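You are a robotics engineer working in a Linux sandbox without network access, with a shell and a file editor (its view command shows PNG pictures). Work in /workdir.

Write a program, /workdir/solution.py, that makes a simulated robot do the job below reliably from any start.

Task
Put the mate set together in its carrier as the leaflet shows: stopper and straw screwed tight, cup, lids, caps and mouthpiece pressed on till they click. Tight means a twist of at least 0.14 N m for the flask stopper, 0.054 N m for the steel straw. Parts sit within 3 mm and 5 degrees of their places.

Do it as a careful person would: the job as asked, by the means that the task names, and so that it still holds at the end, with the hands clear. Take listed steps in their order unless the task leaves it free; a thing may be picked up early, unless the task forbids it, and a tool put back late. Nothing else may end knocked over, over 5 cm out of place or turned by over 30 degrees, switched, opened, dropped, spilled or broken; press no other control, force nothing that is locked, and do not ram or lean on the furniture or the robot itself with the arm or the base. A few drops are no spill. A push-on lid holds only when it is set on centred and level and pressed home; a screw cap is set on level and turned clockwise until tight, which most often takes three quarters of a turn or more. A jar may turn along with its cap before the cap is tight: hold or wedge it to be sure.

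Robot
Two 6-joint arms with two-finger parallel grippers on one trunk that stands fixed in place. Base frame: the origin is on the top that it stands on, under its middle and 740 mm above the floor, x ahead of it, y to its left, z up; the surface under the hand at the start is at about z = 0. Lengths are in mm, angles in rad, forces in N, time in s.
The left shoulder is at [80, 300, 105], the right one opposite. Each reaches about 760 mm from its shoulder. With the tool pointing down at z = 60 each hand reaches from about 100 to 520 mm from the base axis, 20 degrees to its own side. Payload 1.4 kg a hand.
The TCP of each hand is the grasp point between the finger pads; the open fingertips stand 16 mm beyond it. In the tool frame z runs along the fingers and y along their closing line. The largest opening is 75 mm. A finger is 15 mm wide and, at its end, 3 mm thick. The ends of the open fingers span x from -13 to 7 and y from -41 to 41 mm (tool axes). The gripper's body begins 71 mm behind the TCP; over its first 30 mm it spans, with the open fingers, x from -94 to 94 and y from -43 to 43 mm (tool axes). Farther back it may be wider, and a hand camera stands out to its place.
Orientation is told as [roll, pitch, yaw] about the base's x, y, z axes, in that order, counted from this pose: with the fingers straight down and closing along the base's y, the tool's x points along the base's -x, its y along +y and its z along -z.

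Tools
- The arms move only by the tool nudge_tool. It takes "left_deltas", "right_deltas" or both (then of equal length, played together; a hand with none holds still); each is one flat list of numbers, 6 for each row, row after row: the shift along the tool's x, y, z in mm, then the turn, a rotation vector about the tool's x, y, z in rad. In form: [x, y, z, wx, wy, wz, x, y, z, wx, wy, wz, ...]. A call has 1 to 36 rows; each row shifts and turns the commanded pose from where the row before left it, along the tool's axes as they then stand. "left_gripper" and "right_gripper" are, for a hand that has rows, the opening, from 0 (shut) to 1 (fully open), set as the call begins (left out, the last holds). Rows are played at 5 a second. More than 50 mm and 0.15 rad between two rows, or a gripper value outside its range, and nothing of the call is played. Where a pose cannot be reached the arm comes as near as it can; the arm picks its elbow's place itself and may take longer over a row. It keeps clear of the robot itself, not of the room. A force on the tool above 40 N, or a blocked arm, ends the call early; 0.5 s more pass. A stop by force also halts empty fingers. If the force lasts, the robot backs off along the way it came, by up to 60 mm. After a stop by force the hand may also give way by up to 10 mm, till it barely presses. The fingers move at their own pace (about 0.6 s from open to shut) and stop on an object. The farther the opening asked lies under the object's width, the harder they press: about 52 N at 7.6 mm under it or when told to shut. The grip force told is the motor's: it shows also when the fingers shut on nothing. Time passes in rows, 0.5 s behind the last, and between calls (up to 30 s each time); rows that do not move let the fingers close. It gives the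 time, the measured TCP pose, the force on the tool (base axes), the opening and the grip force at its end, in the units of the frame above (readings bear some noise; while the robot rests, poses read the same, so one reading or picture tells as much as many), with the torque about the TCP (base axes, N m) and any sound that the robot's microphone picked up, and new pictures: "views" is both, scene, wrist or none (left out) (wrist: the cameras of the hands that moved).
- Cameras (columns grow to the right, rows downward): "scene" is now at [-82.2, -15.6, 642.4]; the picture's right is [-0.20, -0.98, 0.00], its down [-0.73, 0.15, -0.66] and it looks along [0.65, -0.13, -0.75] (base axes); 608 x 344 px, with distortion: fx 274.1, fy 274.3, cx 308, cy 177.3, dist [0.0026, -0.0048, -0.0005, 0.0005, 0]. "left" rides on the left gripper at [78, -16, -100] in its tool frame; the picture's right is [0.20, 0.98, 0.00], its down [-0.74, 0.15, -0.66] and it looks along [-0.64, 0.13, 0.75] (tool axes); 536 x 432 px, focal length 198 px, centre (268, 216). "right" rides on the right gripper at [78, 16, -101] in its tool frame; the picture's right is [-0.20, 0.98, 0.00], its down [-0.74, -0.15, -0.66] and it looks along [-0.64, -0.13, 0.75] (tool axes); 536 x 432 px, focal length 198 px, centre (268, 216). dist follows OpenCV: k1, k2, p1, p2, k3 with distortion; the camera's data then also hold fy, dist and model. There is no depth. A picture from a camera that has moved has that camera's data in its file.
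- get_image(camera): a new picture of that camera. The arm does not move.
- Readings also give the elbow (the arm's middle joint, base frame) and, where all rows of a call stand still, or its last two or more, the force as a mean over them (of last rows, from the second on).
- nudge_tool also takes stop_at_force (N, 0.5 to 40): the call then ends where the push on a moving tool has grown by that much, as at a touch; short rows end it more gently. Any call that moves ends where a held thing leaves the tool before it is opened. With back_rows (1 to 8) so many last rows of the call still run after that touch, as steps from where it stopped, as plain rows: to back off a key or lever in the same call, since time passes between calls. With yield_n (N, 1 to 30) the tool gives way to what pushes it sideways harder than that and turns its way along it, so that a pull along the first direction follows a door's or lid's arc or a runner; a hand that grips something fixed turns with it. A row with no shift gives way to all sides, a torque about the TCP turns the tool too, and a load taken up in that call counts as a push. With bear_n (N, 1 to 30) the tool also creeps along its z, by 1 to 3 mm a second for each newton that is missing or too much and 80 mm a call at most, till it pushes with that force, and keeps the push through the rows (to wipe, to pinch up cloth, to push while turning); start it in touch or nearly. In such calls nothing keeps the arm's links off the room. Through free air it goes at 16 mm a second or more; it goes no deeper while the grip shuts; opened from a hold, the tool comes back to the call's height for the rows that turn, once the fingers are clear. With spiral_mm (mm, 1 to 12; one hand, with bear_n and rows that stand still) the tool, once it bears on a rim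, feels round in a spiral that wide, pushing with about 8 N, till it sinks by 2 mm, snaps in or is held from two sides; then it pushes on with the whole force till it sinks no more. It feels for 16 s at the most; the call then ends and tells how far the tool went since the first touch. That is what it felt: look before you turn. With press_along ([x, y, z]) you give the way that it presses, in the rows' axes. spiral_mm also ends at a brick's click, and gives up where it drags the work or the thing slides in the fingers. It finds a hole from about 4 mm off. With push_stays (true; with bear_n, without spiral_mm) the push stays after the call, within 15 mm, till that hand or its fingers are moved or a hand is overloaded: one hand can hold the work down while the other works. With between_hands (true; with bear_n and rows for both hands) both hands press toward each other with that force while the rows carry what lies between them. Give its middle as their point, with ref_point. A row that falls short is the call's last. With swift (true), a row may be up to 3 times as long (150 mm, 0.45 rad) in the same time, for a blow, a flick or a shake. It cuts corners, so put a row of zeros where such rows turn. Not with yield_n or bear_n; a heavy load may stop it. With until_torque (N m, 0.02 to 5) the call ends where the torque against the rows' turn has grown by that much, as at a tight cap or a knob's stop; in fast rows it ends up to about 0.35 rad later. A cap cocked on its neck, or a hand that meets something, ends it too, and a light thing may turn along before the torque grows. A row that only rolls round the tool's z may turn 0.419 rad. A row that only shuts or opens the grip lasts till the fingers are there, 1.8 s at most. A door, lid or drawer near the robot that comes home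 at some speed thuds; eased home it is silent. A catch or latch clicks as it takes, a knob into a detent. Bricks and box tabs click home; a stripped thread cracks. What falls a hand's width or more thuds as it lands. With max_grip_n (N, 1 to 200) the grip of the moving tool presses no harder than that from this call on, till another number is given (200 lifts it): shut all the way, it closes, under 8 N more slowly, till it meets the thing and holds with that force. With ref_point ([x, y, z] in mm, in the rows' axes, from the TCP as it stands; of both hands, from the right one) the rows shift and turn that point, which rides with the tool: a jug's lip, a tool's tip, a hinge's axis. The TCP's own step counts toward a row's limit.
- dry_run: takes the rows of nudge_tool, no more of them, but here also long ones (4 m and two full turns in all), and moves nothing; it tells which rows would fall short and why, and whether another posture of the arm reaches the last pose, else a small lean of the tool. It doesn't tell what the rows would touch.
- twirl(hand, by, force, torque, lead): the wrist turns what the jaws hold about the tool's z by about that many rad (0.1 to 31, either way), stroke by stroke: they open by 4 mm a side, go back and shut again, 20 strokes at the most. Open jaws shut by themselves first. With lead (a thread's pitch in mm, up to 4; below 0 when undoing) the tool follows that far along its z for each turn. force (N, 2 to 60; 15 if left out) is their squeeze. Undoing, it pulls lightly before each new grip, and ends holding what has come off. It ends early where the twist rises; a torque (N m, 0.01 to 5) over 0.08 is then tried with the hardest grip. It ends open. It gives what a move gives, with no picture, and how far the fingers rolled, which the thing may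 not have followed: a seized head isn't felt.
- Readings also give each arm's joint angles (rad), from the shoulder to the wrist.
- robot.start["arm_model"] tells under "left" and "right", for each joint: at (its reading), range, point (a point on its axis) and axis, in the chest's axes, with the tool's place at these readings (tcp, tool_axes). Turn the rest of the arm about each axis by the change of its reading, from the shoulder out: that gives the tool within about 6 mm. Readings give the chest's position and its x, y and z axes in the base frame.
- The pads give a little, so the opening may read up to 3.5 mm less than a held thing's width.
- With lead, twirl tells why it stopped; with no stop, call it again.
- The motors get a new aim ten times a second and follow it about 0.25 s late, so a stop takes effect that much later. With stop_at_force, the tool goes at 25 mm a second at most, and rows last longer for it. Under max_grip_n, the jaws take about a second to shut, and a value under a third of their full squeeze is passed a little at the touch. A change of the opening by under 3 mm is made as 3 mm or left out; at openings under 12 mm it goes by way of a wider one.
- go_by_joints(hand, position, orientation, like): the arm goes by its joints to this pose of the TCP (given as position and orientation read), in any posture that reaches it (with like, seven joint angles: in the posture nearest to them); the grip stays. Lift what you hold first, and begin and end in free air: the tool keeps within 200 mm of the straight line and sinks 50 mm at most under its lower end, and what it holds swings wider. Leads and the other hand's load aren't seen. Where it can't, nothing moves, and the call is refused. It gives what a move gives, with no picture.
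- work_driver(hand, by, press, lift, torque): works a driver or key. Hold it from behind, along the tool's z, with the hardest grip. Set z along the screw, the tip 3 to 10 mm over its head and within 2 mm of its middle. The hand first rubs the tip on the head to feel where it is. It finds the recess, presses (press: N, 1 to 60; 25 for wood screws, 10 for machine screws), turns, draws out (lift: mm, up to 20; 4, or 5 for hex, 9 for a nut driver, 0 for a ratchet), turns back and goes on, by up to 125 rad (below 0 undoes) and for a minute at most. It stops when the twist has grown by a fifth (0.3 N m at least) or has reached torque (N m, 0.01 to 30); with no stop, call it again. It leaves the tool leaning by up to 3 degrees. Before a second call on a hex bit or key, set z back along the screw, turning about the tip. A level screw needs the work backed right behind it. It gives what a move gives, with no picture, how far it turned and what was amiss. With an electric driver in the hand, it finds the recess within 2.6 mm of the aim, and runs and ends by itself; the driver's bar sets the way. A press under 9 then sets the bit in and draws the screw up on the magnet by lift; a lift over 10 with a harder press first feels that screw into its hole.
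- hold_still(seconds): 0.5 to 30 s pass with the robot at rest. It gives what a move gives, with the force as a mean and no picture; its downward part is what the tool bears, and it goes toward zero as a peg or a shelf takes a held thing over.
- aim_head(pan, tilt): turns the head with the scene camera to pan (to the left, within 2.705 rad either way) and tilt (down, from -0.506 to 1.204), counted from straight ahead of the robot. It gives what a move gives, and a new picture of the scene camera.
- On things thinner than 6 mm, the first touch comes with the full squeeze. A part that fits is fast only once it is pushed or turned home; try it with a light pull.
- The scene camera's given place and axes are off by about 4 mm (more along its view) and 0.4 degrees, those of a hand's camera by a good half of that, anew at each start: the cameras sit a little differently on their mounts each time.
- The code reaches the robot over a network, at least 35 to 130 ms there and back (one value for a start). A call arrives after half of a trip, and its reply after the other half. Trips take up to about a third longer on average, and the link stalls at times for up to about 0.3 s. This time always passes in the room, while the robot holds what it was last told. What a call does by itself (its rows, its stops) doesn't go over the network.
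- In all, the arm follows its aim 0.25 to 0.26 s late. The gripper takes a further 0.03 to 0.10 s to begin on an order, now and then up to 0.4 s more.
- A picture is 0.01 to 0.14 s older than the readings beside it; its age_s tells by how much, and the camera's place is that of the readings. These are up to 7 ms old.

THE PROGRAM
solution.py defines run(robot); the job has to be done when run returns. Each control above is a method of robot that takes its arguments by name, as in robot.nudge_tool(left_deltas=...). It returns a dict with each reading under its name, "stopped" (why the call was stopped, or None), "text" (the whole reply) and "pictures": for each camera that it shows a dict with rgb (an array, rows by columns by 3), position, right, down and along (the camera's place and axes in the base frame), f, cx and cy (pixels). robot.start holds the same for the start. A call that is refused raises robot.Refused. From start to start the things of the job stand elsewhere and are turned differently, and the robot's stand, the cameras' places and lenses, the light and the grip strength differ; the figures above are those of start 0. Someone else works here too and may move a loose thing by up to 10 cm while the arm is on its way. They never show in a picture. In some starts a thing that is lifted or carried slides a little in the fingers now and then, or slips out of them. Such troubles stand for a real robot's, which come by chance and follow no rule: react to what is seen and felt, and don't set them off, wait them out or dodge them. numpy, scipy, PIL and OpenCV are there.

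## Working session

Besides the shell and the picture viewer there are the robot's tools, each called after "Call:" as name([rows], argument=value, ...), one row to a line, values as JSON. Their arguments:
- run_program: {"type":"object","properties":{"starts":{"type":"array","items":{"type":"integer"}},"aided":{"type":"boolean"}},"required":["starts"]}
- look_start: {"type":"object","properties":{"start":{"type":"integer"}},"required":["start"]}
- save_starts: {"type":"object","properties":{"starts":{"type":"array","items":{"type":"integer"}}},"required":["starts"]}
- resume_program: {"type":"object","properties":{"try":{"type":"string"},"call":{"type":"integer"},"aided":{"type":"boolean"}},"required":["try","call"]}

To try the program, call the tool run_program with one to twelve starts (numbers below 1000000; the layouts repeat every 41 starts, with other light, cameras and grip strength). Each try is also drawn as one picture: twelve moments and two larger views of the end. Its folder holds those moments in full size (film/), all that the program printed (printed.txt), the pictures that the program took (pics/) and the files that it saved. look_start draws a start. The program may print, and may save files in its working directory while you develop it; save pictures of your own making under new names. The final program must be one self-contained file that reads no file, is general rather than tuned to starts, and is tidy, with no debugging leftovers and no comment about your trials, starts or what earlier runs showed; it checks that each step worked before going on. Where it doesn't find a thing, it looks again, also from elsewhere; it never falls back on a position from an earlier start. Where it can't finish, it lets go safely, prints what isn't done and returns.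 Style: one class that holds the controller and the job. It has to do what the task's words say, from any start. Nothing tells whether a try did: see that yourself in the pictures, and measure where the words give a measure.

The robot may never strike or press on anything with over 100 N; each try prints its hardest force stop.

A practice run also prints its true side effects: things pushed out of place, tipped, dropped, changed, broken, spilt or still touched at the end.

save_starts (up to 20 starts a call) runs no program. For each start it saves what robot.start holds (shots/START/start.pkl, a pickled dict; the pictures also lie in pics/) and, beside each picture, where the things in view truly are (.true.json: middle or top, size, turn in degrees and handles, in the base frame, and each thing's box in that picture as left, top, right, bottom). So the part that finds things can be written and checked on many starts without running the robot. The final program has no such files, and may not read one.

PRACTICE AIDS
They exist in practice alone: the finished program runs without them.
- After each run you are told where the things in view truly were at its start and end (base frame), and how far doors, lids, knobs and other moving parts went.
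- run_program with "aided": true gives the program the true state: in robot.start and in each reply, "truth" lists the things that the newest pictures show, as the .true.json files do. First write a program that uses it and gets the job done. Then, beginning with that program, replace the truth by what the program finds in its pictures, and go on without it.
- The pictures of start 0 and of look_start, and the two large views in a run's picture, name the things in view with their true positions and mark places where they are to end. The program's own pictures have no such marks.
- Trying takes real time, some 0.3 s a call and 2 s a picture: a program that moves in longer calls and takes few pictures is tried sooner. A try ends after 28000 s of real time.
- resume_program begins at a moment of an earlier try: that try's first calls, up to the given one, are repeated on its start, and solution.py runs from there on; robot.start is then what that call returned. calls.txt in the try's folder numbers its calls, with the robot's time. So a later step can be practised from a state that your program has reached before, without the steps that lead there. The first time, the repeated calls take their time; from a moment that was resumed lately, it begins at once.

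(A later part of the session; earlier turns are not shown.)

```bash
cd /workdir; cat src/10_geometry.py src/20_shapes.py src/22_parts.py
```

```text
"""Puts the mate set together in its carrier, in the order of the leaflet.

One Kalman filter holds the errors of both arms, of the three cameras and the places of all things.  It is fed by
fitting the known shapes of the things to the edges in the pictures.  Hand poses are (x, y, z, yaw, tilt) in the
corrected base frame; lengths are in mm and angles in rad.
"""
from types import SimpleNamespace

import cv2
import numpy as np
from scipy.spatial import ConvexHull
from scipy.spatial.transform import Rotation

DEG = np.pi / 180
UP = np.array([0.0, 0.0, 1.0])
CIRCLE = np.array([[np.cos(angle), np.sin(angle), 0] for angle in np.arange(12) * np.pi / 6])


# ---------------------------------------------------------------------------------------------------------- geometry

def unit(v):
    return v / (np.linalg.norm(v, axis=-1, keepdims=True) + 1e-12)


def spin(axis, angle):
    """Rotation matrices about the x (0), y (1) or z (2) axis."""
    i, j = (axis + 1) % 3, (axis + 2) % 3
    m = np.zeros(np.shape(angle) + (3, 3))
    m[..., axis, axis] = 1
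    m[..., i, i] = m[..., j, j] = np.cos(angle)
    m[..., j, i] = np.sin(angle)
    m[..., i, j] = -m[..., j, i]
    return m


def frame(position=(0, 0, 0), axes=None):
    """4 x 4 frames from positions and rotation matrices."""
    position = np.asarray(position, float)
    t = np.zeros(position.shape[:-1] + (4, 4))
    t[..., :3, :3] = np.eye(3) if axes is None else axes
    t[..., :3, 3] = position
    t[..., 3, 3] = 1
    return t


def standing(x, y, yaw=0.0):
    return frame([x, y, 0], spin(2, yaw))


def displaced(step):
    """The frames of shifts followed by rotation vectors."""
    return frame(step[..., :3], Rotation.from_rotvec(step[..., 3:]).as_matrix())


def rotation_vector(axes):
    return Rotation.from_matrix(axes).as_rotvec()


def to_world(t, points):
    return np.asarray(points, float) @ t[:3, :3].T + t[:3, 3]


def to_local(t, points):
    return (np.asarray(points, float) - t[:3, 3]) @ t[:3, :3]


def heading(t):
    return np.arctan2(t[1, 0], t[0, 0])


def wrapped(angle, period=2 * np.pi):
    return (angle + period / 2) % period - period / 2


def squared_up(axes):
    u, _, v = np.linalg.svd(axes)
    return u @ v


def corners(low, high):
    return np.array([[x, y, z] for x in (low[0], high[0]) for y in (low[1], high[1]) for z in (low[2], high[2])], float)


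# --------------------------------------------------------------------------------------------------------- the robot

HANDS = {"left": 1, "right": -1}
OTHER = {"left": "right", "right": "left"}
FINGERS_DOWN = np.diag([-1.0, 1.0, -1.0])
UPPER_ARM, FOREARM, CRANK = 264.0, np.hypot(245, 60), np.arctan2(60, 245)
WRIST_LINK, TOOL_OFFSET = 74.0, np.array([44.0, 0.0, 166.3])
JOINT_LOW = np.array([-2.0, -1.536, 0.35, -1.536, -1.536, -2.059])
JOINT_HIGH = np.array([2.0, 2.059, 3.054, 1.536, 1.536, 2.059])
WIDEST = 75.0
MOUNTS = {hand: frame([78, -16 * side, -100.5], squared_up(np.array(
    [[0.202 * side, 0.979, 0], [-0.739, 0.152 * side, -0.657], [-0.643, 0.133 * side, 0.754]]).T))
    for hand, side in HANDS.items()}


def arm_base(hand):
    return np.array([60.0, 299.9 * HANDS[hand], 105.0])


def tool_frame(pose):
    """Tool frames of poses (x, y, z, yaw, tilt); the tilt swings the fingers from straight down toward the yaw."""
    pose = np.asarray(pose, float)
    return frame(pose[..., :3], spin(2, pose[..., 3]) @ spin(1, -pose[..., 4]) @ FINGERS_DOWN)


def pose_of(t):
    yaw = np.arctan2(-t[0, 1], t[1, 1])
    along = t[0, 2] * np.cos(yaw) + t[1, 2] * np.sin(yaw)
    return np.r_[t[:3, 3], yaw, np.arctan2(along, -t[2, 2])]


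def link_frames(hand, q):
    """Frames of the upper arm, the forearm, the wrist and the tool at the joint angles q."""
    swing = spin(2, q[..., 0])
    pitch = np.cumsum(q[..., 1:4], axis=-1)
    upper, fore, wrist = (swing @ spin(1, pitch[..., k]) for k in range(3))
    shoulder = arm_base(hand) + 20 * swing[..., 0]
    elbow = shoulder + UPPER_ARM * upper[..., 2]
    knuckle = elbow + fore @ [-60, 0, 245] + WRIST_LINK * wrist[..., 2]
    tool = wrist @ spin(0, q[..., 4]) @ spin(2, q[..., 5])
    return frame(shoulder, upper), frame(elbow, fore), frame(knuckle, wrist), frame(knuckle + tool @ TOOL_OFFSET, tool)


def joint_angles(hand, t):
    """Joint angles for tool frames; beyond the arm's reach the elbow comes out stretched past its limit."""
    knuckle = t[..., :3, 3] - t[..., :3, :3] @ TOOL_OFFSET - arm_base(hand)
    swing = np.arctan2(knuckle[..., 1], knuckle[..., 0])
    m = spin(2, -swing) @ t[..., :3, :3]
    pitch = np.arctan2(m[..., 0, 2], m[..., 2, 2]) % (2 * np.pi)
    out = np.hypot(knuckle[..., 0], knuckle[..., 1]) - 20 - WRIST_LINK * np.sin(pitch)
    up = knuckle[..., 2] - WRIST_LINK * np.cos(pitch)
    bend = np.arccos(np.clip((out ** 2 + up ** 2 - UPPER_ARM ** 2 - FOREARM ** 2) / (2 * UPPER_ARM * FOREARM), -1, 1))
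    lift = np.arctan2(out, up) - np.arctan2(FOREARM * np.sin(bend), UPPER_ARM + FOREARM * np.cos(bend))
    return np.stack([swing, lift, bend + CRANK, pitch - lift - bend - CRANK, -np.arcsin(np.clip(m[..., 1, 2], -1, 1)),
                     np.arctan2(m[..., 1, 0], m[..., 1, 1])], -1)


def gravity_loads(q):
    """The share of a typical load that each joint bears at the joint angles q."""
    pitch = np.cumsum(q[..., 1:4], axis=-1)
    wrist, elbow = np.sin(pitch[..., 2]), np.sin(pitch[..., 1] - CRANK)
    none = np.zeros_like(wrist)
    return np.stack([none, 1.6 * np.sin(pitch[..., 0]) + elbow + 0.2 * wrist - 1.5, elbow + 0.2 * wrist - 1,
                     wrist - 0.4, np.tanh(8 * np.sin(q[..., 4])), none], -1)


def chain_of_balls(start, end, radius, count):
    return np.c_[np.linspace(start, end, count), np.full(count, radius)]


ARM_BALLS = (
    chain_of_balls([0, 0, 70], [0, 0, UPPER_ARM], 42, 6),
    np.r_[chain_of_balls([-25, 0, -5], [-60, 0, 0], 44, 2), chain_of_balls([-60, 0, 45], [-60, 0, 245], 36, 7)],
    np.r_[chain_of_balls([-70, 0, 0], [0, 0, 0], 37, 3), chain_of_balls([-25, 0, -40], [0, 0, -40], 34, 2)])
FINGER_BALLS = np.array([
    [6, 1.5, 12, 2.5], [0, 1.5, 14, 2.5], [-8, 1.5, 9, 2.5], [6, 2, 3, 3], [-4, 2, 2, 3], [-16, 2, -1, 3],
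    [5, 3, -6, 3.5], [-8, 2.5, -8, 3.5], [-21, 2.5, -10, 3.5], [4, 4, -15, 4.5], [-11, 4, -17, 4.5], [-27, 4, -19, 4.5],
    [3, 6, -25, 6.5], [-13, 6, -27, 6.5], [-32, 6, -29, 6.5], [1, 9, -37, 9], [-18, 9, -39, 9], [-38, 9, -41, 9],
    [-1, 12, -54, 12.5], [-20, 12, -56, 12.5], [-38, 12, -58, 12.5], [-56, 12, -62, 12.5], [2, 17, -69, 9],
    [-70, 17, -70, 10], [-85, 17, -74, 10]], float)
PALM_BALLS = np.array([[x, y, -78, 14] for x in (-4, -23, -43, -63, -82) for y in (-38, -19, 0, 19, 38)]
                      + [[-44, 0, -108, 33], [-44, 0, -138, 33]], float)
FINGER_BLOCKS = (
    np.array([[9, 0, 13], [0, 0, 17], [-9, 0, 11], [-20, 0, -2], [9, 2, 13], [0, 3, 17], [9, 7.5, -13], [9, 0, -13],
              [-27, 4, -13], [-27, 0, -13]], float),
    np.array([[9, 7.5, -13], [9, 0, -13], [-27, 4, -13], [-27, 0, -13], [10, 24, -54], [10, 3, -56], [10, 24, -72],
              [10, 3, -72], [-68, 0, -72], [-68, 24, -72], [-46, 0, -37]], float))


def hand_blocks(hand, opening):
    """Convex blocks that make up the gripper, in the tool frame."""
    half = opening / 2
    fingers = [(block + [0, half, 0]) * [1, side, 1] for block in FINGER_BLOCKS for side in (1, -1)]
    palm = [corners([-88, -52, -88], [-10, 44, -65]), corners([-40, -24 - half, -77], [8, 36 - half, -64]),
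            corners([-92, half - 36, -77], [-40, 24 + half, -64]), corners([-75, -36, -166], [-12, 32, -86])]
    return fingers + [block * [1, -HANDS[hand], 1] for block in palm]


def hand_balls(hand, opening):
    """Balls (x, y, z, radius) that cover the gripper and its camera, in the tool frame."""
    finger = FINGER_BALLS + [0, opening / 2, 0, 0]
    lens = MOUNTS[hand][:3, 3] - 10 * MOUNTS[hand][:3, 2]
    return np.r_[finger, finger * [1, -1, 1, 1], PALM_BALLS, chain_of_balls([-10, 0, -132], lens, 9, 6), [np.r_[lens, 22]]]


def prism(x, y, top, radius=0.0, length=0.0, width=0.0, yaw=0.0, foot=-1000.0):
    """An upright obstacle whose plan is a rectangle of these half sides, grown by the radius."""
    return [x, y, np.cos(yaw), np.sin(yaw), length, width, radius, foot, top]


def prism_gaps(centres, radii, girths, prisms, enough):
    """Gaps, up to enough, between balls and the nearest prism; a girth sweeps a ball round a level circle."""
    points = centres.reshape(-1, 3)
    radii, girths = (np.broadcast_to(v, centres.shape[:-1]).ravel() for v in (radii, girths))
    gaps = np.full(len(points), enough, float)
    prisms = np.reshape(prisms, (-1, 9))
    reach = radii + girths + enough
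    low, high = points.T - reach, points.T + reach
    span = np.hypot(prisms[:, 4], prisms[:, 5]) + prisms[:, 6]
    first, last = np.c_[prisms[:, :2] - span[:, None], prisms[:, 7]], np.c_[prisms[:, :2] + span[:, None], prisms[:, 8]]
    for k in np.flatnonzero((first < high.max(1)).all(1) & (last > low.min(1)).all(1)):
        near = np.flatnonzero((low[2] < last[k, 2]) & (low[1] < last[k, 1]) & (high[1] > first[k, 1])
                              & (low[0] < last[k, 0]) & (high[0] > first[k, 0]))
        if len(near):
            x, y, cos, sin, length, width, rounding, foot, top = prisms[k]
            dx, dy, z = (points[near] - [x, y, 0]).T
            along, across = np.abs(dx * cos + dy * sin) - length, np.abs(dy * cos - dx * sin) - width
            level = np.hypot(np.maximum(along, 0), np.maximum(across, 0)) + np.minimum(np.maximum(along, across), 0)
            level, height = level - rounding - girths[near], np.maximum(z - top, foot - z)
            gap = np.hypot(np.maximum(level, 0), np.maximum(height, 0)) + np.minimum(np.maximum(level, height), 0)
            gaps[near] = np.minimum(gaps[near], gap - radii[near])
    return gaps.reshape(centres.shape[:-1])


BODY_BALLS = np.concatenate([chain_of_balls([0, 0, 10], [0, 0, 60], 56, 2), chain_of_balls([0, 0, 90], [-160, 0, 480], 28, 14)]
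                            + [chain_of_balls([60, 300 * side, 20], [70, 300 * side, 125], 50, 4) for side in HANDS.values()])
PLAY = np.array([0.15, 0.15, 0.2, 0.2, 0.2, 0.15]) * DEG
FIXTURES = [prism(0, 0, 90, 56), prism(-5, 0, 700, 38)] + [
    obstacle for side in HANDS.values() for obstacle in (prism(60, 300 * side, 160, 58), prism(60, 300 * side, 20, 0, 38, 102))]

# -------------------------------------------------------------------------------------------------------- the things

STUFFS = ("any", "steel", "mirror", "white", "black", "red", "green", "yellow", "blue", "olive", "brass", "teak", "pine", "edge", "speck")


def edge_samples(points, tangents, normals, inward, stuffs, marked):
    """Rows of point, tangent, normal and way into each of the two faces, their stuffs, and whether the crease shows."""
    columns = [points, tangents, normals[0], inward[0], normals[1], inward[1], [STUFFS.index(s) for s in stuffs], [marked]]
    return np.concatenate([np.broadcast_to(c, (len(points), np.shape(c)[-1])) for c in columns], 1)


def ring_samples(before, at, after, stuffs, centre=(0, 0, 0)):
    """Samples of the circle at a corner (radius, height) of an outline that has the material on its left."""
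    angle = np.linspace(0, 2 * np.pi, int(14 + 0.9 * at[0]), endpoint=False) + at[1]
    out = np.c_[np.cos(angle), np.sin(angle), 0 * angle]
    first, second = unit(np.subtract(at, before)), unit(np.subtract(after, at))
    return edge_samples(centre + at[0] * out + at[1] * UP, np.cross(UP, out),
                        [way[1] * out - way[0] * UP for way in (first, second)],
                        [way[0] * out + way[1] * UP for way in (-first, second)],
                        stuffs, first @ second < 0.3 or stuffs[0] != stuffs[1])


def block_samples(points, stuff, pitch):
    """Samples of the edges of the convex hull of the points."""
    hull = ConvexHull(points)
    samples = []
    for face, (triangle, neighbours) in enumerate(zip(hull.simplices, hull.neighbors)):
        for k, other in enumerate(neighbours):
            normals = hull.equations[[face, other], :3]
            if other > face and normals[0] @ normals[1] < 0.98:
                a, b = points[np.delete(triangle, k)]
                count = int(np.linalg.norm(b - a) / pitch) + 1
                inward = unit(normals * (normals[0] @ normals[1]) - normals[::-1])
                samples.append(edge_samples(a + (b - a) * (np.arange(count)[:, None] + 0.5) / count, unit(b - a), normals,
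                                            inward, (stuff, stuff), normals[0] @ normals[1] < 0.3))
    return np.concatenate(samples)


def border_samples(path, normal, stuffs, pitch):
    """Samples of a path on a face with this normal that has the first stuff on its left, the second on its right."""
    samples = []
    for a, b in zip(np.array(path[:-1], float), np.array(path[1:], float)):
        count, left = int(np.linalg.norm(b - a) / pitch), unit(np.cross(normal, b - a))
        points = a + (b - a) * (np.arange(count)[:, None] + 1) / (count + 1)
        samples.append(edge_samples(points, unit(b - a), [normal, normal], [left, -left], stuffs, True))
    return np.concatenate(samples)


def patch_samples(t, length, width, stuffs, pitch):
    """Samples of a rectangle of these half sides in the plane of the frame t, with the first stuff inside."""
    path = to_world(t, [[x * length, y * width, 0] for x, y in ((1, 1), (-1, 1), (-1, -1), (1, -1), (1, 1))])
    return border_samples(path, t[:3, 2], stuffs, pitch)


def planes_of(points):
    return np.unique(ConvexHull(points).equations.round(6), axis=0)


def shape(outline=(), blocks=(), stuff="any", marks=(), pitch=9.0, prisms=None, probe=None):
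    """A thing made of a turned part, outlined by rows (radius, height, stuff from there on), and of convex blocks."""
    profile = np.array([row[:2] for row in outline], float).reshape(-1, 2)
    samples = list(marks) + [ring_samples(a[:2], b[:2], c[:2], (a[2], b[2]))
                             for a, b, c in zip(outline, outline[1:], outline[2:]) if b[2] != "any" or c[0] > 0]
    solids = [planes_of(block) for block in blocks]
    for block in blocks:
        rows = block_samples(block, stuff, pitch)
        for planes in solids:
            for face in (6, 12):
                probes = rows[:, :3] + 0.3 * rows[:, face:face + 3] + rows[:, face + 3:face + 6]
                rows = rows[(probes @ planes[:, :3].T + planes[:, 3]).max(1) > 0]
        samples.append(rows)
    edges = np.concatenate(samples)
    radius, height = np.hypot(edges[:, 0], edges[:, 1]).max(), edges[:, 2].max()
    return SimpleNamespace(profile=profile, stuffs=[row[2] for row in outline[:-1]], blocks=blocks, solids=solids, edges=edges,
                           radius=radius, height=height, probe=probe, prisms=prisms or [prism(0, 0, height, radius)])


def plate(planes, outline):
    """The corners of an upright plate at these x, with an outline of rows (half width, height)."""
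    return np.array([[x, side * y, z] for x in planes for side in (1, -1) for y, z in outline], float)


def tin(colour, radius, height, label, bore):
    return shape([(0, 0, "steel"), (radius, 0, "steel"), (radius, 5.5, colour), (radius, label[0], "white"),
                  (radius, label[1], colour), (radius, height - 6, "steel"), (radius, height - 1.2, "steel"),
                  (radius - 1, height - 0.2, "steel"), (bore + 0.7, height - 0.2, "steel"), (bore, height - 1.2, "mirror"),
                  (bore, height - 20, "any"), (0, height - 20)], probe=(colour, (0, 0, 22), (0.7 * radius,) * 2, radius))


def lid(colour, radius, shoulder, spout):
    return shape([(0, 0, colour), (radius - 3.5, 0, colour), (radius - 3.5, 6, colour), (radius, 6, colour), (radius, 16.1, colour),
                  (shoulder, 28.1, colour), (spout, 28.1, colour), (spout, 39.2, colour), (spout - 1, 40.2, colour),
                  (spout - 2.1, 40.2, "any"), (spout - 2.1, 25, "any"), (0, 25)], probe=(colour, (0, 0, 16), (radius,) * 2, 0))


def cap(colour, radius):
    return shape([(0, 0, colour), (radius, 0, colour), (radius, 15.3, colour), (radius - 1.5, 16.8, colour), (0, 16.8)],
                 probe=(colour, (0, 0, 9), (radius,) * 2, 0))


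def open_fingers(side):
    """The outline of the open fingers as their own camera sees it."""
    lines = [([[-4.3, -36.6, 12.9], [-28.3, -37.5, -14.1], [-43.3, -38.1, -33.1]], -1),
             ([[7.7, -39.8, 9.9], [7.7, -43.9, -13.1], [8.7, -57.2, -48.1]], 1),
             ([[-4.3, 36.7, 12.9], [-28.3, 37.7, -14.1], [-43.3, 38.7, -33.1]], 1),
             ([[7.7, 40.1, 9.9], [7.7, 44.2, -13.1], [8.7, 57.8, -48.1]], -1)]
    marks = []
    for line, way in lines:
        line, inward = np.multiply(line, [1, -side, 1]), [0, -side * way, 0]
        marks += [edge_samples(np.linspace(a, b, 12)[1:-1], unit(b - a), [[1, 0, 0], [-1, 0, 0]], [inward] * 2, ["steel"] * 2, False)
                  for a, b in zip(line, line[1:])]
    return shape(marks=marks)


DECK, SLOT = 36.1, 146.5
POCKETS = {"flask": (-124.8, 30.1), "yerba tin": (-46.4, 28.0), "sugar tin": (24.1, 23.1), "mate cup": (92.6, 25.7)}
YAWS = {"carrier": (0, np.pi), "holder": (0, np.pi), "leaflet": (-2.1, -1.0)}
SHEET = frame([0, -94.5, 1], spin(0, 63.2 * DEG))
SHAPES = {
    "carrier": shape(
        blocks=[corners([-171, -47.8, 0], [171, 47.8, DECK])]
        + [plate((171 * end, 182 * end), [(47.8, 0), (47.8, 59), (36, 73)]) for end in (1, -1)],
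        marks=[ring_samples((r + 1, DECK), (r, DECK), (r, 0), ("teak", "any"), (x, 0, 0)) for x, r in POCKETS.values()]
        + [patch_samples(frame([SLOT, 0, DECK]), 5.4, 12.4, ("any", "teak"), 3.5)],
        stuff="teak", pitch=11, probe=("teak", (0, 0, 25), (190, 55), 0),
        prisms=[prism(0, 0, DECK, 0, 182, 48), prism(176.5, 0, 74, 0, 5.5, 48), prism(-176.5, 0, 74, 0, 5.5, 48)]),
    "leaflet": shape(
        blocks=[to_world(SHEET, corners([-210, 0, -2], [210, 295, 0]))], stuff="white", pitch=30, probe=("teak", (101, -73, 44), (95, 24), 0),
        marks=[patch_samples(SHEET @ frame([101, 48, 0]), 92, 24, ("teak", "white"), 9)],
        prisms=[prism(0, 0.25 * z, z + 30, 0, 210, 97 - 0.25 * z) for z in range(0, 260, 30)]),
    "holder": shape(
        blocks=[corners([-29.8, -74.4, 0], [29.8, 74.4, 29.6])], stuff="pine", probe=("pine", (0, 0, 18), (34, 80), 0),
        marks=[patch_samples(frame([0, 49.8, 29.6]), 5.8, 12.8, ("black", "pine"), 3)], prisms=[prism(0, 0, 30, 0, 30, 75)]),
    "flask": shape(
        [(0, 0, "steel"), (28.8, 0, "steel"), (28.8, 13.9, "red"), (28.8, 149.6, "steel"), (28.8, 155.8, "steel"),
         (22.4, 155.8, "steel"), (22.4, 182.8, "steel"), (20.4, 184.7, "steel"), (17, 184.7, "mirror"), (17, 150, "any"), (0, 150)],
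        probe=("red", (0, 0, 70), (28, 28), 29)),
    "yerba tin": tin("green", 27, 99.5, (44, 76), 24),
    "sugar tin": tin("yellow", 22, 77.6, (34.6, 58.5), 19.6),
    "mate cup": shape(
        [(0, 0, "olive"), (23.7, 0, "olive"), (23.8, 24, "olive"), (26.9, 36, "olive"), (28.3, 48, "olive"), (28.2, 60, "olive"),
         (26.2, 75.4, "steel"), (26.5, 85.4, "steel"), (24.5, 87.4, "steel"), (21.3, 87.4, "mirror"), (21.3, 30, "any"), (0, 30)],
        probe=("olive", (0, 0, 40), (26, 26), 27)),
    "green lid": lid("green", 26.9, 14.6, 9.45),
    "yellow lid": lid("yellow", 22, 12.1, 6.95),
    "stopper": shape(
        [(0, 0, "black"), (15.3, 0, "black"), (15.3, 13, "black"), (18.7, 13, "black"), (18.7, 26.5, "black"), (17.5, 30, "black"),
         (7.9, 30, "red"), (7.9, 30.6, "red"), (0, 30.6)], probe=("red", (0, 0, 30), (8, 8), 0)),
    "green cap": cap("green", 13.35),
    "yellow cap": cap("yellow", 11),
    "steel cup": shape([(0, 0, "black"), (29, 0, "black"), (29, 3.8, "steel"), (29, 48.2, "steel"), (26, 52.6, "mirror"), (0, 52.6)],
                       probe=("edge", (0, 0, 51), (27.5, 27.5), 0)),
    "filter": shape(
        [(0, 38, "steel"), (6.95, 38, "steel"), (6.95, 50.8, "steel"), (6.1, 51.6, "steel"), (4.05, 51.6, "black"), (4.05, 42, "any"), (0, 42)],
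        blocks=[np.r_[plate((-3.2, 3.2), [(7.7, 0), (11.3, 4.9), (11.3, 29.5), (6, 38)]),
                      plate((-4.2, 4.2), [(7.2, 1), (10.3, 5.2), (10.3, 29.2), (5.5, 37)])]],
        stuff="steel", pitch=4, probe=("speck", (0, 0, 51), (5, 5), 0)),
    "straw": shape(
        [(0, 0, "steel"), (3.95, 0, "steel"), (3.95, 65.3, "brass"), (7.2, 68.8, "brass"), (7.2, 86.9, "brass"), (3.95, 89.9, "steel"),
         (3.95, 111.7, "brass"), (5.9, 111.7, "brass"), (5.9, 114.8, "brass"), (3.95, 114.8, "steel"), (3.95, 126.5, "steel"),
         (3, 127.5, "steel"), (0, 127.5)]),
    "mouthpiece": shape([(0, 0, "blue"), (6.75, 0, "blue"), (6.75, 16.1, "blue"), (5, 24, "blue"), (1.8, 24, "any"), (1.8, 18, "any"), (0, 18)],
                        probe=("blue", (0, 0, 12), (7, 7), 0)),
    **{hand: open_fingers(side) for hand, side in HANDS.items()}}
STORED = {"straw": frame([0, 0, 8]), "mouthpiece": frame([0, -50, 30])}
ALIKE = (("carrier",), ("flask",), ("leaflet",), ("holder",), ("mate cup",), ("yerba tin", "green lid", "green cap"),
         ("sugar tin", "yellow lid", "yellow cap"), ("stopper",), ("steel cup",), ("filter",))
LANDMARKS = [name for group in ALIKE[:-2] for name in group]
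FOUND = 0.6
TOURS = ([[330, 200, 250, -0.6, 0.5], [330, 90, 250, -1.3, 0.55], [380, 260, 250, 0.35, 0.62], [290, 480, 250, 0.55, 0.5]],
         [[400, 420, 260, -0.9, 0.7], [230, 130, 250, -1.2, 0.45], [440, 380, 250, 0.2, 0.7], [200, 500, 250, 1.2, 0.45]])


def contours(form, eye):
    """The edge samples of a shape that face an eye, given in the shape's frame, with its turned part's silhouette."""
    samples = [form.edges]
    out = unit(eye * [1, 1, 0])
    for (r0, z0), (r1, z1), stuff in zip(form.profile, form.profile[1:], form.stuffs):
        cosine = (r0 + (eye[2] - z0) * (r1 - r0) / max(z1 - z0, 1e-6)) / max(np.hypot(*eye[:2]), 1e-6)
        count = int((z1 - z0) / (2.2 + form.height / 40) + 0.5)
        if count > 0 and abs(cosine) < 0.97:
            for side in (1, -1):
                radial = cosine * out + side * np.sqrt(1 - cosine ** 2) * np.cross(UP, out)
                line = (r1 - r0) * radial + (z1 - z0) * UP
                normal = unit((z1 - z0) * radial - (r1 - r0) * UP)
                points = r0 * radial + z0 * UP + line * (np.arange(count)[:, None] + 0.5) / count
                samples.append(edge_samples(points, unit(line), [normal + 0.2 * unit(eye - points), normal - 0.2 * unit(eye - points)],
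                                            [-normal, -normal], (stuff, stuff), False))
    samples = np.concatenate(samples)
    sight = unit(eye - samples[:, :3])
    facing = np.c_[np.sum(samples[:, 6:9] * sight, 1), np.sum(samples[:, 12:15] * sight, 1)] > 0.02
    samples[:, 18:20] *= facing
    return samples[(facing[:, 0] != facing[:, 1]) | (facing.all(1) & (samples[:, 20] > 0))]


def behind_planes(planes, eye, points):
    """Whether the lines from the eye to the points pass through a convex block."""
    start = planes[:, :3] @ eye + planes[:, 3]
    rate = (points - eye) @ planes[:, :3].T + 1e-9
    share = -start / rate
    return np.where(rate < 0, share, 0).max(1).clip(0) < np.where(rate > 0, share, 1).min(1).clip(None, 1)


def behind_shape(form, eye, points):
    """Whether a shape hides the points from the eye; all in the shape's frame."""
    hidden = np.zeros(len(points), bool)
    for planes in form.solids:
        hidden |= behind_planes(planes, eye, points)
    if len(form.profile):
        (r0, z0), (r1, z1) = form.profile[:-1].T, form.profile[1:].T
        rise = np.where(z1 == z0, 1e-3, z1 - z0)
        ray = (points - eye)[:, :, None]
        radius, growth = r0 + (eye[2] - z0) * (r1 - r0) / rise, ray[:, 2] * (r1 - r0) / rise
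        a = ray[:, 0] ** 2 + ray[:, 1] ** 2 - growth ** 2 + 1e-9
        b = ray[:, 0] * eye[0] + ray[:, 1] * eye[1] - radius * growth
        root = b ** 2 - a * (eye[0] ** 2 + eye[1] ** 2 - radius ** 2)
        for sign in (1, -1):
            share = (sign * np.sqrt(np.abs(root)) - b) / a
            part = (eye[2] + share * ray[:, 2] - z0) / rise
            hidden |= ((root > 0) & (share > 0) & (share < 1) & (part >= 0) & (part <= 1)).any(1)
    return hidden


def part(base, seat, depth, grips, squeeze, tilt):
    """A part sits on its base at the seat, which it enters by the depth; it is gripped at rows (height, width)."""
    return SimpleNamespace(base=base, seat=frame(seat), depth=depth, grips=grips, squeeze=squeeze, tilt=tilt)


def pocketed(name, grips, squeeze, tilt):
    return part("carrier", [POCKETS[name][0], 0, FLOOR], DECK - FLOOR, grips, squeeze, tilt)


FLOOR = 14.0
PARTS = {
    "sugar tin": pocketed("sugar tin", [(68, 44)], 25, 0.3),
    "yerba tin": pocketed("yerba tin", [(85, 54)], 25, 0.35),
    "flask": pocketed("flask", [(135, 57.6)], 60, 0.6),
    "filter": part("carrier", [SLOT, 0, FLOOR], DECK - FLOOR, [(54, 13.9)], 25, 0.3),
    "mate cup": pocketed("mate cup", [(66, 56.5)], 25, 0.3),
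    "straw": part("filter", [0, 0, 42], 9.6, [(82, 14.4)], 25, 0.1),
    "stopper": part("flask", [0, 0, 171.7], 13, [(31.5, 37.4)], 25, 0.5),
    "yellow lid": part("sugar tin", [0, 0, 71.6], 6, [(23.5, 44)], 40, 0.3),
    "green lid": part("yerba tin", [0, 0, 93.5], 6, [(23.5, 53.8)], 40, 0.3),
    "steel cup": part("flask", [0, 0, 155.8], 46.5, [(42, 58)], 40, 0.5),
    "mouthpiece": part("straw", [0, 0, 114.8], 12.7, [(18.5, 13.5)], 30, 0.4),
    "yellow cap": part("yellow lid", [0, 0, 28.1], 12.1, [(18.5, 22)], 30, 0.3),
    "green cap": part("green lid", [0, 0, 28.1], 12.1, [(18.5, 26.7)], 30, 0.3)}
TILTS, SWINGS = np.arange(0, 1.35, 0.1), np.arange(-1.8, 1.81, 0.2)
```

```bash
cd /workdir; cat src/25_pictures.py src/30_state.py src/40_motion.py
```

```text
# ---------------------------------------------------------------------------------------------------------- pictures

GAMMA = 2.2


def ramp(value, start, end):
    return np.clip((value - start) / (end - start), 0, 1)


def stuff_odds(image, field):
    """For each stuff, how well each pixel's colour suits it; the table serves to balance the white."""
    image = image + 6
    light = image.sum(-1)
    pale = image[::3, ::3][light[::3, ::3] > np.median(light)]
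    white = np.median(pale / pale.sum(-1, keepdims=True), 0) * np.median(pale.sum(-1)) / [1.05, 1, 0.91]
    hue, depth, value = cv2.split(cv2.cvtColor((image / white).astype(np.float32), cv2.COLOR_RGB2HSV))
    hue = (hue + 30) % 360 - 30

    vivid = ramp(depth + 0.8 * value, 1.02, 1.14)

    def tint(low, high, soft):
        return ramp(hue, low - soft, low) * ramp(hue, high + soft, high)

    around = cv2.medianBlur((100 * value).clip(0, 255).astype(np.uint8), 15) / 100 + 0.01
    odds = {"edge": field[..., 0] + field[..., 2],
            "speck": cv2.dilate(ramp(value / around, 0.9, 0.55), np.ones((3, 3))),
            "white": ramp(depth, 0.45, 0.3) * ramp(value, 0.35, 0.5),
            "black": ramp(value, 0.55, 0.35) * ramp(depth * value, 0.2, 0.12),
            "red": tint(-5, 16, 4) * ramp(depth, 0.3, 0.5) * ramp(value, 0.2, 0.35),
            "green": tint(70, 130, 16) * ramp(depth, 0.12, 0.28),
            "yellow": tint(30 + 10 * depth, 46, 2.5) * vivid * ramp(value, 0.5, 0.75) * ramp(depth, 0.12, 0.22),
            "blue": tint(188, 210, 10) * ramp(depth, 0.1, 0.25) * ramp(value, 0.3, 0.45),
            "olive": tint(40, 55, 4) * ramp(depth, 0.3, 0.48) * ramp(value, 0.95, 0.75),
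            "brass": tint(30, 46, 5) * ramp(depth, 0.35, 0.6),
            "teak": tint(10, 26, 4) * ramp(depth, 0.22, 0.42),
            "pine": tint(28.5, 33, 3) * vivid * ramp(depth, 0.2, 0.35)}
    return np.array([odds.get(stuff, np.ones_like(value)) for stuff in STUFFS], np.float32)


def edge_field(image):
    """The products of the picture's gradients, which saturate at a clear edge."""
    dx, dy = (cv2.Sobel(image, cv2.CV_32F, *order, scale=1 / 8) for order in ((1, 0), (0, 1)))
    field = np.dstack([(dx * dx).sum(-1), (dx * dy).sum(-1), (dy * dy).sum(-1)])
    return field / (field[..., :1] + field[..., 2:] + (3 + 0.012 * image.sum(-1, keepdims=True)) ** 2)


def new_view(camera, picture):
    """A picture made ready for fitting; its mount is the camera's told place."""
    image = cv2.GaussianBlur(picture["rgb"].astype(np.float32), (0, 0), 0.6)
    light = cv2.GaussianBlur((picture["rgb"].astype(np.float32) / 255) ** GAMMA, (0, 0), 0.6)
    field = edge_field(image)
    told = frame(picture["position"], squared_up(np.array([picture[key] for key in ("right", "down", "along")]).T))
    return SimpleNamespace(
        camera=camera, mount=told, image=image, light=light, odds=stuff_odds(image, field), field=field,
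        focal=np.array([picture["f"], picture.get("fy", picture["f"])]), centre=np.array([picture["cx"], picture["cy"]]) - 0.5,
        warp=picture.get("dist"), spread={}, weight=1.0 if camera in HANDS else 0.5, size=np.array(image.shape[1::-1]))


def pixels(view, points):
    """Where points, given in the camera's frame, show in the picture."""
    flat = points[..., :2] / np.maximum(points[..., 2:], 1)
    if view.warp is not None:
        k1, k2, p1, p2 = view.warp[:4]
        squared = np.minimum(np.sum(flat ** 2, -1, keepdims=True), 3)
        flat = flat * (1 + squared * (k1 + k2 * squared) + 2 * flat @ [[p2], [p1]]) + squared * [p2, p1]
    return flat * view.focal + view.centre


def in_picture(view, points):
    at = pixels(view, points)
    return (points[..., 2] > 25) & (at > 4).all(-1) & (at < view.size - 5).all(-1)


def sampled(image, places):
    flat = places.reshape(-1, places.shape[-2], 2).astype(np.float32)
    values = [cv2.remap(image, flat[k:k + 30000], None, cv2.INTER_LINEAR, borderMode=cv2.BORDER_REPLICATE)
              for k in range(0, len(flat), 30000)]
    return np.concatenate(values).reshape(places.shape[:-1] + image.shape[2:])


def traced(view, samples, t):
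    """Edge samples of a thing at the frame t in the camera's frame, as they show in the picture.

    Gives their pixels, normals, pixel shifts per shift and turn of the thing, and the stuffs ahead and behind.
    """
    points = samples[:, :3]
    at = pixels(view, to_world(t, points))
    steps = [np.broadcast_to(axis, points.shape) for axis in np.eye(3)] + [np.cross(axis, points) for axis in np.eye(3)]
    rates = np.stack([(pixels(view, to_world(t, points + 0.001 * step)) - at) / 0.001 for step in steps], -1)
    normal = unit(np.einsum("nij,nj->ni", rates[..., :3], samples[:, 3:6]))[:, ::-1] * [1, -1]
    stuffs = np.zeros((len(points), 2), int)
    for face in (0, 1):
        behind = np.einsum("ni,nij,nj->n", normal, rates[..., :3], samples[:, 9 + 6 * face:12 + 6 * face]) < 0
        rows = np.arange(len(points)), behind.astype(int)
        stuffs[rows] = np.maximum(stuffs[rows], samples[:, 18 + face])
    return SimpleNamespace(at=at, normal=normal, rates=rates, stuffs=stuffs)


def suiting(odds, trace, places, inset):
    """How well the colours on both sides of edges at these places suit the trace, and how much they set them off."""
    suits, sets_off = np.ones(places.shape[:-1], np.float32), np.zeros(places.shape[:-1], np.float32)
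    for side, sign in enumerate((1, -1)):
        for stuff in np.unique(trace.stuffs[:, side]):
            if stuff > STUFFS.index("mirror"):
                rows = trace.stuffs[:, side] == stuff
                inside, outside = (sampled(odds[stuff], places[..., rows, :] + way * inset * trace.normal[rows]) for way in (sign, -sign))
                suits[..., rows] *= 0.15 + 0.85 * inside
                sets_off[..., rows] += (inside - outside) * (trace.stuffs[rows, 1 - side] != stuff)
    return suits, sets_off


def blurred(view, trace, blur):
    """The edge field and the odds of the trace's stuffs, spread so that a rough place still scores."""
    blur = 1.35 ** round(np.log(blur) / np.log(1.35))
    if view.spread.get("blur") != blur:
        view.spread = {"blur": blur, "field": cv2.GaussianBlur(view.field, (0, 0), blur) * (1 + blur / 4)}
    for stuff in set(trace.stuffs.ravel()) - set(view.spread):
        view.spread[stuff] = cv2.GaussianBlur(view.odds[stuff], (0, 0), 0.6 * blur)
    return view.spread["field"], view.spread


def edge_scores(field, odds, trace, places, inset):
    """How well the picture bears out each edge of a trace at these places."""
    x, y = trace.normal.T
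    across = np.c_[x * x - 0.7 * y * y, 3.4 * x * y, y * y - 0.7 * x * x].astype(np.float32)
    suits, sets_off = suiting(odds, trace, places, inset)
    return np.einsum("...ni,ni->...n", sampled(field, places), across) * suits + 0.5 * sets_off


def rough_step(view, trace, spread, rng):
    """The shift and turn, likely under the covariance spread, that best lays a trace on the picture's edges."""
    values, vectors = np.linalg.eigh(spread)
    root = vectors * np.sqrt(np.maximum(values, 0))
    _, reach, axes = np.linalg.svd(np.einsum("ni,nij->nj", trace.normal, trace.rates) @ root, full_matrices=False)
    root, reach = root @ axes.T, reach / np.sqrt(len(trace.at)) + 1e-6
    blur, weight = max(reach[0] / 4, 1.0), 3 * min(len(trace.at), 40) ** 0.7
    tries = np.r_[np.zeros((1, 6)), 1.3 * rng.normal(size=(int(min(150 * reach[0], 1500)), 6))]
    for _ in range(int(np.log(blur) / np.log(1.35)) + 4):
        places = trace.at + np.einsum("nij,kj->kni", trace.rates, tries @ root.T)
        score = weight * edge_scores(*blurred(view, trace, blur), trace, places, 0.8 + blur).mean(1) - 0.5 * (tries ** 2).sum(1)
        best = tries[np.argsort(-score)[:12]]
        tries = np.r_[best, np.repeat(best, 20, 0) + rng.normal(size=(240, 6)) * np.minimum(0.7 * blur / reach, 0.6)]
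        blur = max(blur / 1.35, 0.8)
    return root @ best[0]


def nearest_edges(view, trace, reach):
    """Offsets along the normals to the best edges near a trace, and how far each can be trusted."""
    offsets = np.arange(-reach - 1, reach + 1.1, 0.5)
    places = trace.at + offsets[:, None, None] * trace.normal
    along = trace.normal[:, ::-1] * [1, -1]
    light = sum(sampled(view.light, places + k * along) for k in (-1, 0, 1)) / 3
    colours = 255 * light ** (1 / GAMMA)
    slope = np.linalg.norm(colours[2:] - colours[:-2], axis=-1)
    clear = slope ** 2 / (slope ** 2 + (3 + 0.012 * colours[1:-1].sum(-1)) ** 2)
    slope = np.linalg.norm(light[2:] - light[:-2], axis=-1) * 255
    suits, sets_off = suiting(view.odds, trace, places[2:-2], 1.5)
    before, peak, after = slope[:-2], slope[1:-1], slope[2:]
    trust = (peak >= before) & (peak > after)
    trust = trust * clear[1:-1] * suits * np.sqrt(peak / (slope.max(0) + 1e-6))
    pick = np.argmax(trust * (1 + sets_off) * np.exp(-0.5 * (offsets[2:-2, None] / reach) ** 2), 0), np.arange(len(trace.at))
    bend = np.minimum(before - 2 * peak + after, -1e-6)[pick]
    return offsets[2:-2][pick[0]] + 0.25 * np.clip((before - after)[pick] / bend, -1, 1), trust[pick]


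def behind_balls(centres, radii, eye, points):
    rays, centres = points - eye, centres - eye
    length = np.linalg.norm(rays, axis=1, keepdims=True)
    ahead = (rays / length) @ centres.T
    nearest = np.clip(ahead, 0, length)
    return (np.sum(centres ** 2, 1) - 2 * nearest * ahead + nearest ** 2 < radii ** 2).any(1)

class Setback(Exception):
    """A step did not work out."""


class MateSetJob:
    """The controller and the job."""

    def __init__(self, robot):
        self.robot = robot
        self.rng = np.random.default_rng(0)
        self.mean, self.cov, self.slots = np.zeros(0), np.zeros((0, 0)), {}
        self.things = {}
        self.joints, self.opening, self.aim, self.mounts = {}, {}, {}, {}
        for hand in HANDS:
            self.add_unknowns((hand, "offset"), np.array([1.3, 1.2, 1.5, 2.0, 1.0, 2.5]) * DEG)
            self.add_unknowns((hand, "sag"), np.array([0, 0.25, 0.5, 0.6, 0.2, 0]) * DEG)
            self.add_unknowns((hand, "play"), PLAY)
            self.add_unknowns((hand, "base"), [7, 7, 7])
            self.add_unknowns((hand, "camera"), [1.7, 1.7, 2.9] + [0.18 * DEG] * 3)
        self.add_unknowns(("scene", "camera"), [4, 4, 7] + [0.45 * DEG] * 3)
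        self.take_reading(robot.start)
        for hand in HANDS:
            self.aim[hand] = self.read_frame(hand)

    # ------------------------------------------------------------------------------------------------- the estimate

    def add_unknowns(self, key, spread):
        """Gives the filter unknowns with mean zero and this spread, in place of earlier ones under the same key."""
        if key not in self.slots:
            self.slots[key] = slice(len(self.mean), len(self.mean) + len(spread))
            self.mean, self.cov = np.pad(self.mean, (0, len(spread))), np.pad(self.cov, (0, len(spread)))
        slot = self.slots[key]
        self.mean[slot] = self.cov[slot, :] = self.cov[:, slot] = 0
        self.loosen(key, spread)

    def loosen(self, key, spread):
        slot = self.slots[key]
        self.cov[slot, slot] += np.diag(np.square(spread))

    def unknowns(self, key, state=None):
        return (self.mean if state is None else state)[..., self.slots[key]]

    def put(self, name, t, spread, parent=None):
        """Records that a thing is at the frame t and moves with the parent, a hand or another thing."""
        self.things[name] = SimpleNamespace(parent=parent, local=np.linalg.inv(self.where(parent)) @ t)
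        self.add_unknowns(name, spread)

    def where(self, name, state=None):
        """The true frame of a hand or a thing."""
        if name is None:
            return np.eye(4)
        if name in HANDS:
            q = self.joints[name]
            t = link_frames(name, q + self.joint_errors(name, q, state))[3]
            t[..., :3, 3] += self.unknowns((name, "base"), state)
            return t
        thing = self.things[name]
        return self.where(thing.parent, state) @ thing.local @ displaced(self.unknowns(name, state))

    def joint_errors(self, hand, q, state=None):
        offset, sag, play = (self.unknowns((hand, key), state) for key in ("offset", "sag", "play"))
        return offset + play + sag * gravity_loads(q)

    def true_joints(self, hand, t):
        return joint_angles(hand, frame(-self.unknowns((hand, "base"))) @ t)

    def command_for(self, hand, t):
        """The frames to command so that the tool truly comes to the frames t."""
        q = self.true_joints(hand, t)
        return link_frames(hand, q - self.joint_errors(hand, q - self.joint_errors(hand, q)))[3]

    def family(self, name):
        """A thing and all that moves with it."""
        return [name] + [member for child, thing in self.things.items() if thing.parent == name for member in self.family(child)]

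    def held(self, hand):
        return next((name for name, thing in self.things.items() if thing.parent == hand), None)

    def read_frame(self, hand):
        axes = Rotation.from_euler("xyz", self.reading[hand + "_orientation"]).as_matrix() @ FINGERS_DOWN
        return frame(self.reading[hand + "_position"], axes)

    def take_reading(self, reply):
        """Takes in a reply; the play of a joint is forgotten as the joint moves."""
        self.reading = reply
        for hand in HANDS:
            q = joint_angles(hand, self.read_frame(hand))
            kept = np.exp(-np.abs(q - self.joints.get(hand, q)).max() / 0.25)
            slot = self.slots[hand, "play"]
            self.mean[slot] *= kept
            self.cov[slot, :] *= kept
            self.cov[:, slot] *= kept
            self.loosen((hand, "play"), PLAY * np.sqrt(1 - kept ** 2))
            self.joints[hand], self.opening[hand] = q, reply[hand + "_opening"]
        return reply

    # -------------------------------------------------------------------------------------------------------- moving

    def play(self, hand, rows, opening=None, **options):
        """Plays rows in as many calls as they need."""
        if opening is not None:
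            options[hand + "_gripper"] = float(np.clip(opening / WIDEST, 0, 1))
        for first in range(0, len(rows), 36):
            options[hand + "_deltas"] = [float(v) for v in np.ravel(rows[first:first + 36])]
            reply = self.take_reading(self.robot.nudge_tool(**options))
            if reply["stopped"] or any("out of reach" in key for key in reply):
                self.aim[hand] = self.read_frame(hand)
                return False
        return True

    def command(self, hand, aims, stride=35.0, rest=1, **options):
        """Shifts the commanded frame through the aims; tells whether it got to the last one unstopped."""
        rows = []
        for aim in aims:
            step = np.linalg.inv(self.aim[hand]) @ aim
            turn = rotation_vector(step[:3, :3])
            count = int(max(np.linalg.norm(step[:3, 3]) / stride, np.linalg.norm(turn) / 0.14)) + 1
            rows += [np.r_[Rotation.from_rotvec(-turn * k / count).apply(step[:3, 3]), turn] / count for k in range(count)]
            self.aim[hand] = aim
        return self.play(hand, rows + [np.zeros(6)] * rest, **options)

    def move(self, hand, t, **options):
        """Moves the tool straight to a true frame."""
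        return self.command(hand, [self.command_for(hand, t)], **options)

    def settle(self, hand, t, within=0.5, tries=4):
        """Moves the tool straight to a true frame and works off what friction leaves of the way."""
        self.move(hand, t, stride=20)
        for _ in range(tries):
            miss = self.command_for(hand, t) @ np.linalg.inv(self.read_frame(hand))
            shift = np.linalg.norm(self.where(hand)[:3, 3] - t[:3, 3])
            if shift < within and np.linalg.norm(rotation_vector(miss[:3, :3])) < within * DEG or shift > 12:
                break
            self.command(hand, [miss @ self.aim[hand]])

    def set_fingers(self, hand, opening, **options):
        self.play(hand, np.zeros((2, 6)), opening=opening, **options)

    # ------------------------------------------------------------------------------------------------------ planning

    def balls(self, hand, q, opening, load=None):
        """Centres, radii and girths of the balls that cover an arm at the true joint angles q, its load last."""
        tool = hand_balls(hand, opening)
        girth = np.zeros(0)
        if load is not None:
            tool, girth = np.r_[tool, np.c_[load[:, :3], np.full(len(load), 4.0)]], load[:, 3]
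        groups = ARM_BALLS + (tool,)
        centres = np.concatenate([group[:, :3] @ np.swapaxes(t[..., :3, :3], -1, -2) + t[..., None, :3, 3]
                                  for group, t in zip(groups, link_frames(hand, q))], -2)
        radii = np.concatenate([group[:, 3] for group in groups])
        return centres + self.unknowns((hand, "base")), radii, np.pad(girth, (len(radii) - len(girth), 0))

    def load_of(self, name, grip):
        """Level discs (x, y, z, radius), in the tool frame, that cover a thing at the frame grip in that frame."""
        shape = SHAPES[name]
        heights = np.linspace(3, shape.height - 3, int(shape.height / 12) + 2)
        return np.c_[to_world(grip, heights[:, None] * UP), np.full(len(heights), shape.radius - 3)]

    def present_load(self, hand):
        name = self.held(hand)
        return name and self.load_of(name, np.linalg.inv(self.where(hand)) @ self.where(name))

    def arm_prisms(self, hand, t=None, opening=None, margin=8.0):
        """An arm as obstacles, where it is or with its tool at the frame t."""
        q = self.true_joints(hand, self.where(hand) if t is None else t)
        centres, radii, girths = self.balls(hand, q, self.opening[hand] if opening is None else opening, self.present_load(hand))
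        return [prism(x, y, z + 0.85 * r, 0.9 * r + g, foot=z - 0.85 * r) for (x, y, z), r, g in zip(centres, radii + margin, girths)]

    def thing_prisms(self, name, t=None):
        t = self.where(name) if t is None else t
        prisms = []
        for x, y, _, _, length, width, radius, _, top in SHAPES[name].prisms:
            x, y, top = to_world(t, [x, y, top])
            prisms.append(prism(x, y, top, radius, length, width, heading(t)))
        return prisms

    def obstacles(self, hand=None, without=()):
        """The things that no hand holds and, for a given hand, the other arm."""
        prisms = [p for name, thing in self.things.items() if name not in without and thing.parent not in HANDS
                  for p in self.thing_prisms(name)]
        return prisms + (self.arm_prisms(OTHER[hand]) if hand else [])

    def room(self, hand, t, opening, prisms, load=None, enough=40.0):
        """The least gap between an arm with its tool at the frames t and all else; negative where out of reach.

        The gaps of fingers and load count in full, the others 6 mm less; a joint near its end counts like a gap.
        """
        q = self.true_joints(hand, t.reshape(-1, 4, 4))
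        read = q - self.joint_errors(hand, q)
        slack = np.minimum(np.minimum(q, read) - JOINT_LOW, JOINT_HIGH - np.maximum(q, read)).min(-1)
        room = np.minimum((slack - 0.02) * 250, enough)
        alive = np.flatnonzero(room > 0)
        if len(alive):
            centres, radii, girths = self.balls(hand, q[alive], opening, load)
            first = sum(map(len, ARM_BALLS))
            bulky = girths == 0
            bulky[first:first + 2 * len(FINGER_BALLS)] = False
            radii = radii + 6 * bulky
            gaps = np.where(bulky, centres[..., 2] - radii, enough)
            gaps = np.minimum(gaps, prism_gaps(centres, radii, girths, prisms, enough))
            upper = len(ARM_BALLS[0])
            gaps[:, upper:] = np.minimum(gaps[:, upper:], prism_gaps(
                centres[:, upper:], radii[upper:], girths[upper:], FIXTURES, enough))
            own = np.linalg.norm(centres[:, first::2, None] - centres[:, None, :upper], axis=-1)
            own = (own - (radii + girths)[first::2, None] - radii[:upper]).min((1, 2))
            room[alive] = np.minimum.reduce([room[alive], gaps.min(1), own + 6])
        return room.reshape(t.shape[:-2])

    def route(self, hand, start, goal, opening, prisms, load, patience=900):
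        """Corner poses of a way that keeps clear of everything, or None; a load keeps its tilt and stays low."""
        start, goal = np.array(start, float), np.array(goal, float)
        for pose in (start, goal):
            outward = np.arctan2(pose[1] - arm_base(hand)[1], pose[0] - 60)
            pose[3] = outward + wrapped(pose[3] - outward)
        scale = np.array([1, 1, 1, 130, 150])
        ends = self.room(hand, tool_frame([start, goal]), opening, prisms, load)

        def merit(way, pitch):
            marks = np.r_[0, np.cumsum(np.linalg.norm(np.diff(way, axis=0) * scale, axis=1) + 1e-6)]
            along = np.union1d(np.arange(0, marks[-1], pitch), marks)
            poses = np.stack([np.interp(along, marks, column) for column in way.T], -1)
            wanted = np.minimum(np.minimum(ends[0] - 2 + 0.15 * along, ends[1] - 2 + 0.15 * (marks[-1] - along)), 30)
            short = (wanted - self.room(hand, tool_frame(poses), opening, prisms, load))
            if np.any(short > np.maximum(0.7 * wanted, 1)):
                return -1000 - short.max()
            return -max(short.max(), 0) - 0.02 * marks[-1] - (0 if load is None else 0.05 * poses[:, 2].max())

        def lifted(pose, height, tilt):
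            return np.r_[pose[:2], max(pose[2], height), pose[3], pose[4] if load is not None else max(pose[4], tilt)]

        ways = [np.array([start, lifted(start, height, tilt), lifted(goal, height, tilt), goal])
                for height, tilt in ((0, 0), (90, 0), (130, 0.1), (170, 0.3), (210, 0.45), (250, 0.6), (290, 0.75))]
        ways.append(np.linspace(start, goal, 4))
        ranked = sorted(((merit(way, 25), k) for k, way in enumerate(ways)), reverse=True)
        for trial in range(patience):
            if trial % 30 == 0 and ranked[0][0] > -1000 and (trial >= 60 or ranked[0][0] > -30):
                score, k = ranked.pop(0)
                if merit(ways[k], 7) > score - 6:
                    return ways[k]
            way = ways[ranked[min(int(self.rng.exponential(2 + trial / 60)), len(ranked) - 1)][1]].copy()
            if len(way) == 4:
                way = np.insert(way, 2, way[1:3].mean(0), axis=0)
            sway = np.array([70, 70, 45, 0.4, 0.2 * (load is None)]) * self.rng.choice([0.3, 1, 1.6])
            way[1:4] += self.rng.normal(size=(3, 5)) * sway * (self.rng.random((3, 1)) < 0.6)
            way[1:4, 2] = np.maximum(way[1:4, 2], min(start[2], goal[2]))
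            ways.append(way)
            ranked = sorted(ranked + [(merit(way, 25), len(ways) - 1)], reverse=True)
        return None

    def travel(self, hand, goal, opening=None):
        """Takes a hand to a pose by a clear way, and sets the fingers as it starts."""
        way = self.route(hand, pose_of(self.where(hand)), goal, self.opening[hand] if opening is None else opening,
                         self.obstacles(hand), self.present_load(hand))
        if way is None:
            raise Setback(f"no clear way for the {hand} hand")
        stride = 22 if self.held(hand) else 36
        poses = []
        for a, b in zip(way[:-1], way[1:]):
            length = np.linalg.norm((b - a) * [1, 1, 1, 260, 260])
            if length > 1:
                share = np.linspace(0, 1, int(length / stride) + 3)[1:, None]
                poses += list(a + (b - a) * (0.5 * share + 0.5 * share ** 2 * (3 - 2 * share)))
        aims = self.command_for(hand, tool_frame(poses or way[-1:]))
        if not self.command(hand, aims, stride=48, opening=opening):
            raise Setback(f"the {hand} hand was stopped on its way")

    def rise(self, hand, height):
        """Lifts a hand straight up, tilting it no more than its wrist needs."""
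        pose = pose_of(self.where(hand))
        poses = []
        for z in np.arange(pose[2] + 12, height + 12, 12):
            options = np.tile(pose, (40, 1))
            options[:, 2], options[:, 4] = z, pose[4] + np.arange(40) * 0.03
            reachable = self.room(hand, tool_frame(options), WIDEST, []) > 3
            if reachable.any():
                pose = options[np.argmax(reachable)]
                poses.append(pose)
        if poses:
            self.command(hand, self.command_for(hand, tool_frame(poses)))

    def park(self, hand):
        """Takes a hand to its own side, where it hides little and is out of the other's way."""
        pose = np.array([130, 540 * HANDS[hand], 290, 1.25 * HANDS[hand], 0.7])
        if np.linalg.norm(self.where(hand)[:3, 3] - pose[:3]) > 50:
            self.travel(hand, pose)

    def viewpoints(self, hand, target, prisms, near=140.0, far=260.0, low=0.15, high=1.0):
        """Poses from which a hand's camera sees the target clear of its own fingers, with its places there."""
        count = 6000
        bearing, dip = self.rng.uniform(-np.pi, np.pi, count), self.rng.uniform(low, high, count)
        sight = np.c_[np.cos(dip) * np.cos(bearing), np.cos(dip) * np.sin(bearing), -np.sin(dip)]
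        lens = target - sight * self.rng.uniform(near, far, (count, 1))
        poses = np.c_[np.zeros((count, 3)), bearing + self.rng.uniform(-0.7, 0.7, count), self.rng.uniform(0, 1.4, count)]
        camera = tool_frame(poses) @ MOUNTS[hand]
        poses[:, :3] = lens - camera[:, :3, 3]
        seen = np.einsum("nij,ni->nj", camera[:, :3, :3], sight)
        column, row = seen[:, 0] / seen[:, 2], seen[:, 1] / seen[:, 2]
        good = (seen[:, 2] > 0) & (np.abs(column) < 0.7) & (row > -0.7) & (row < -0.4) & (poses[:, 2] > 50)
        poses, lens = poses[good], lens[good]
        good = self.room(hand, tool_frame(poses), WIDEST, prisms, enough=20) >= 15
        return poses[good], lens[good]
```

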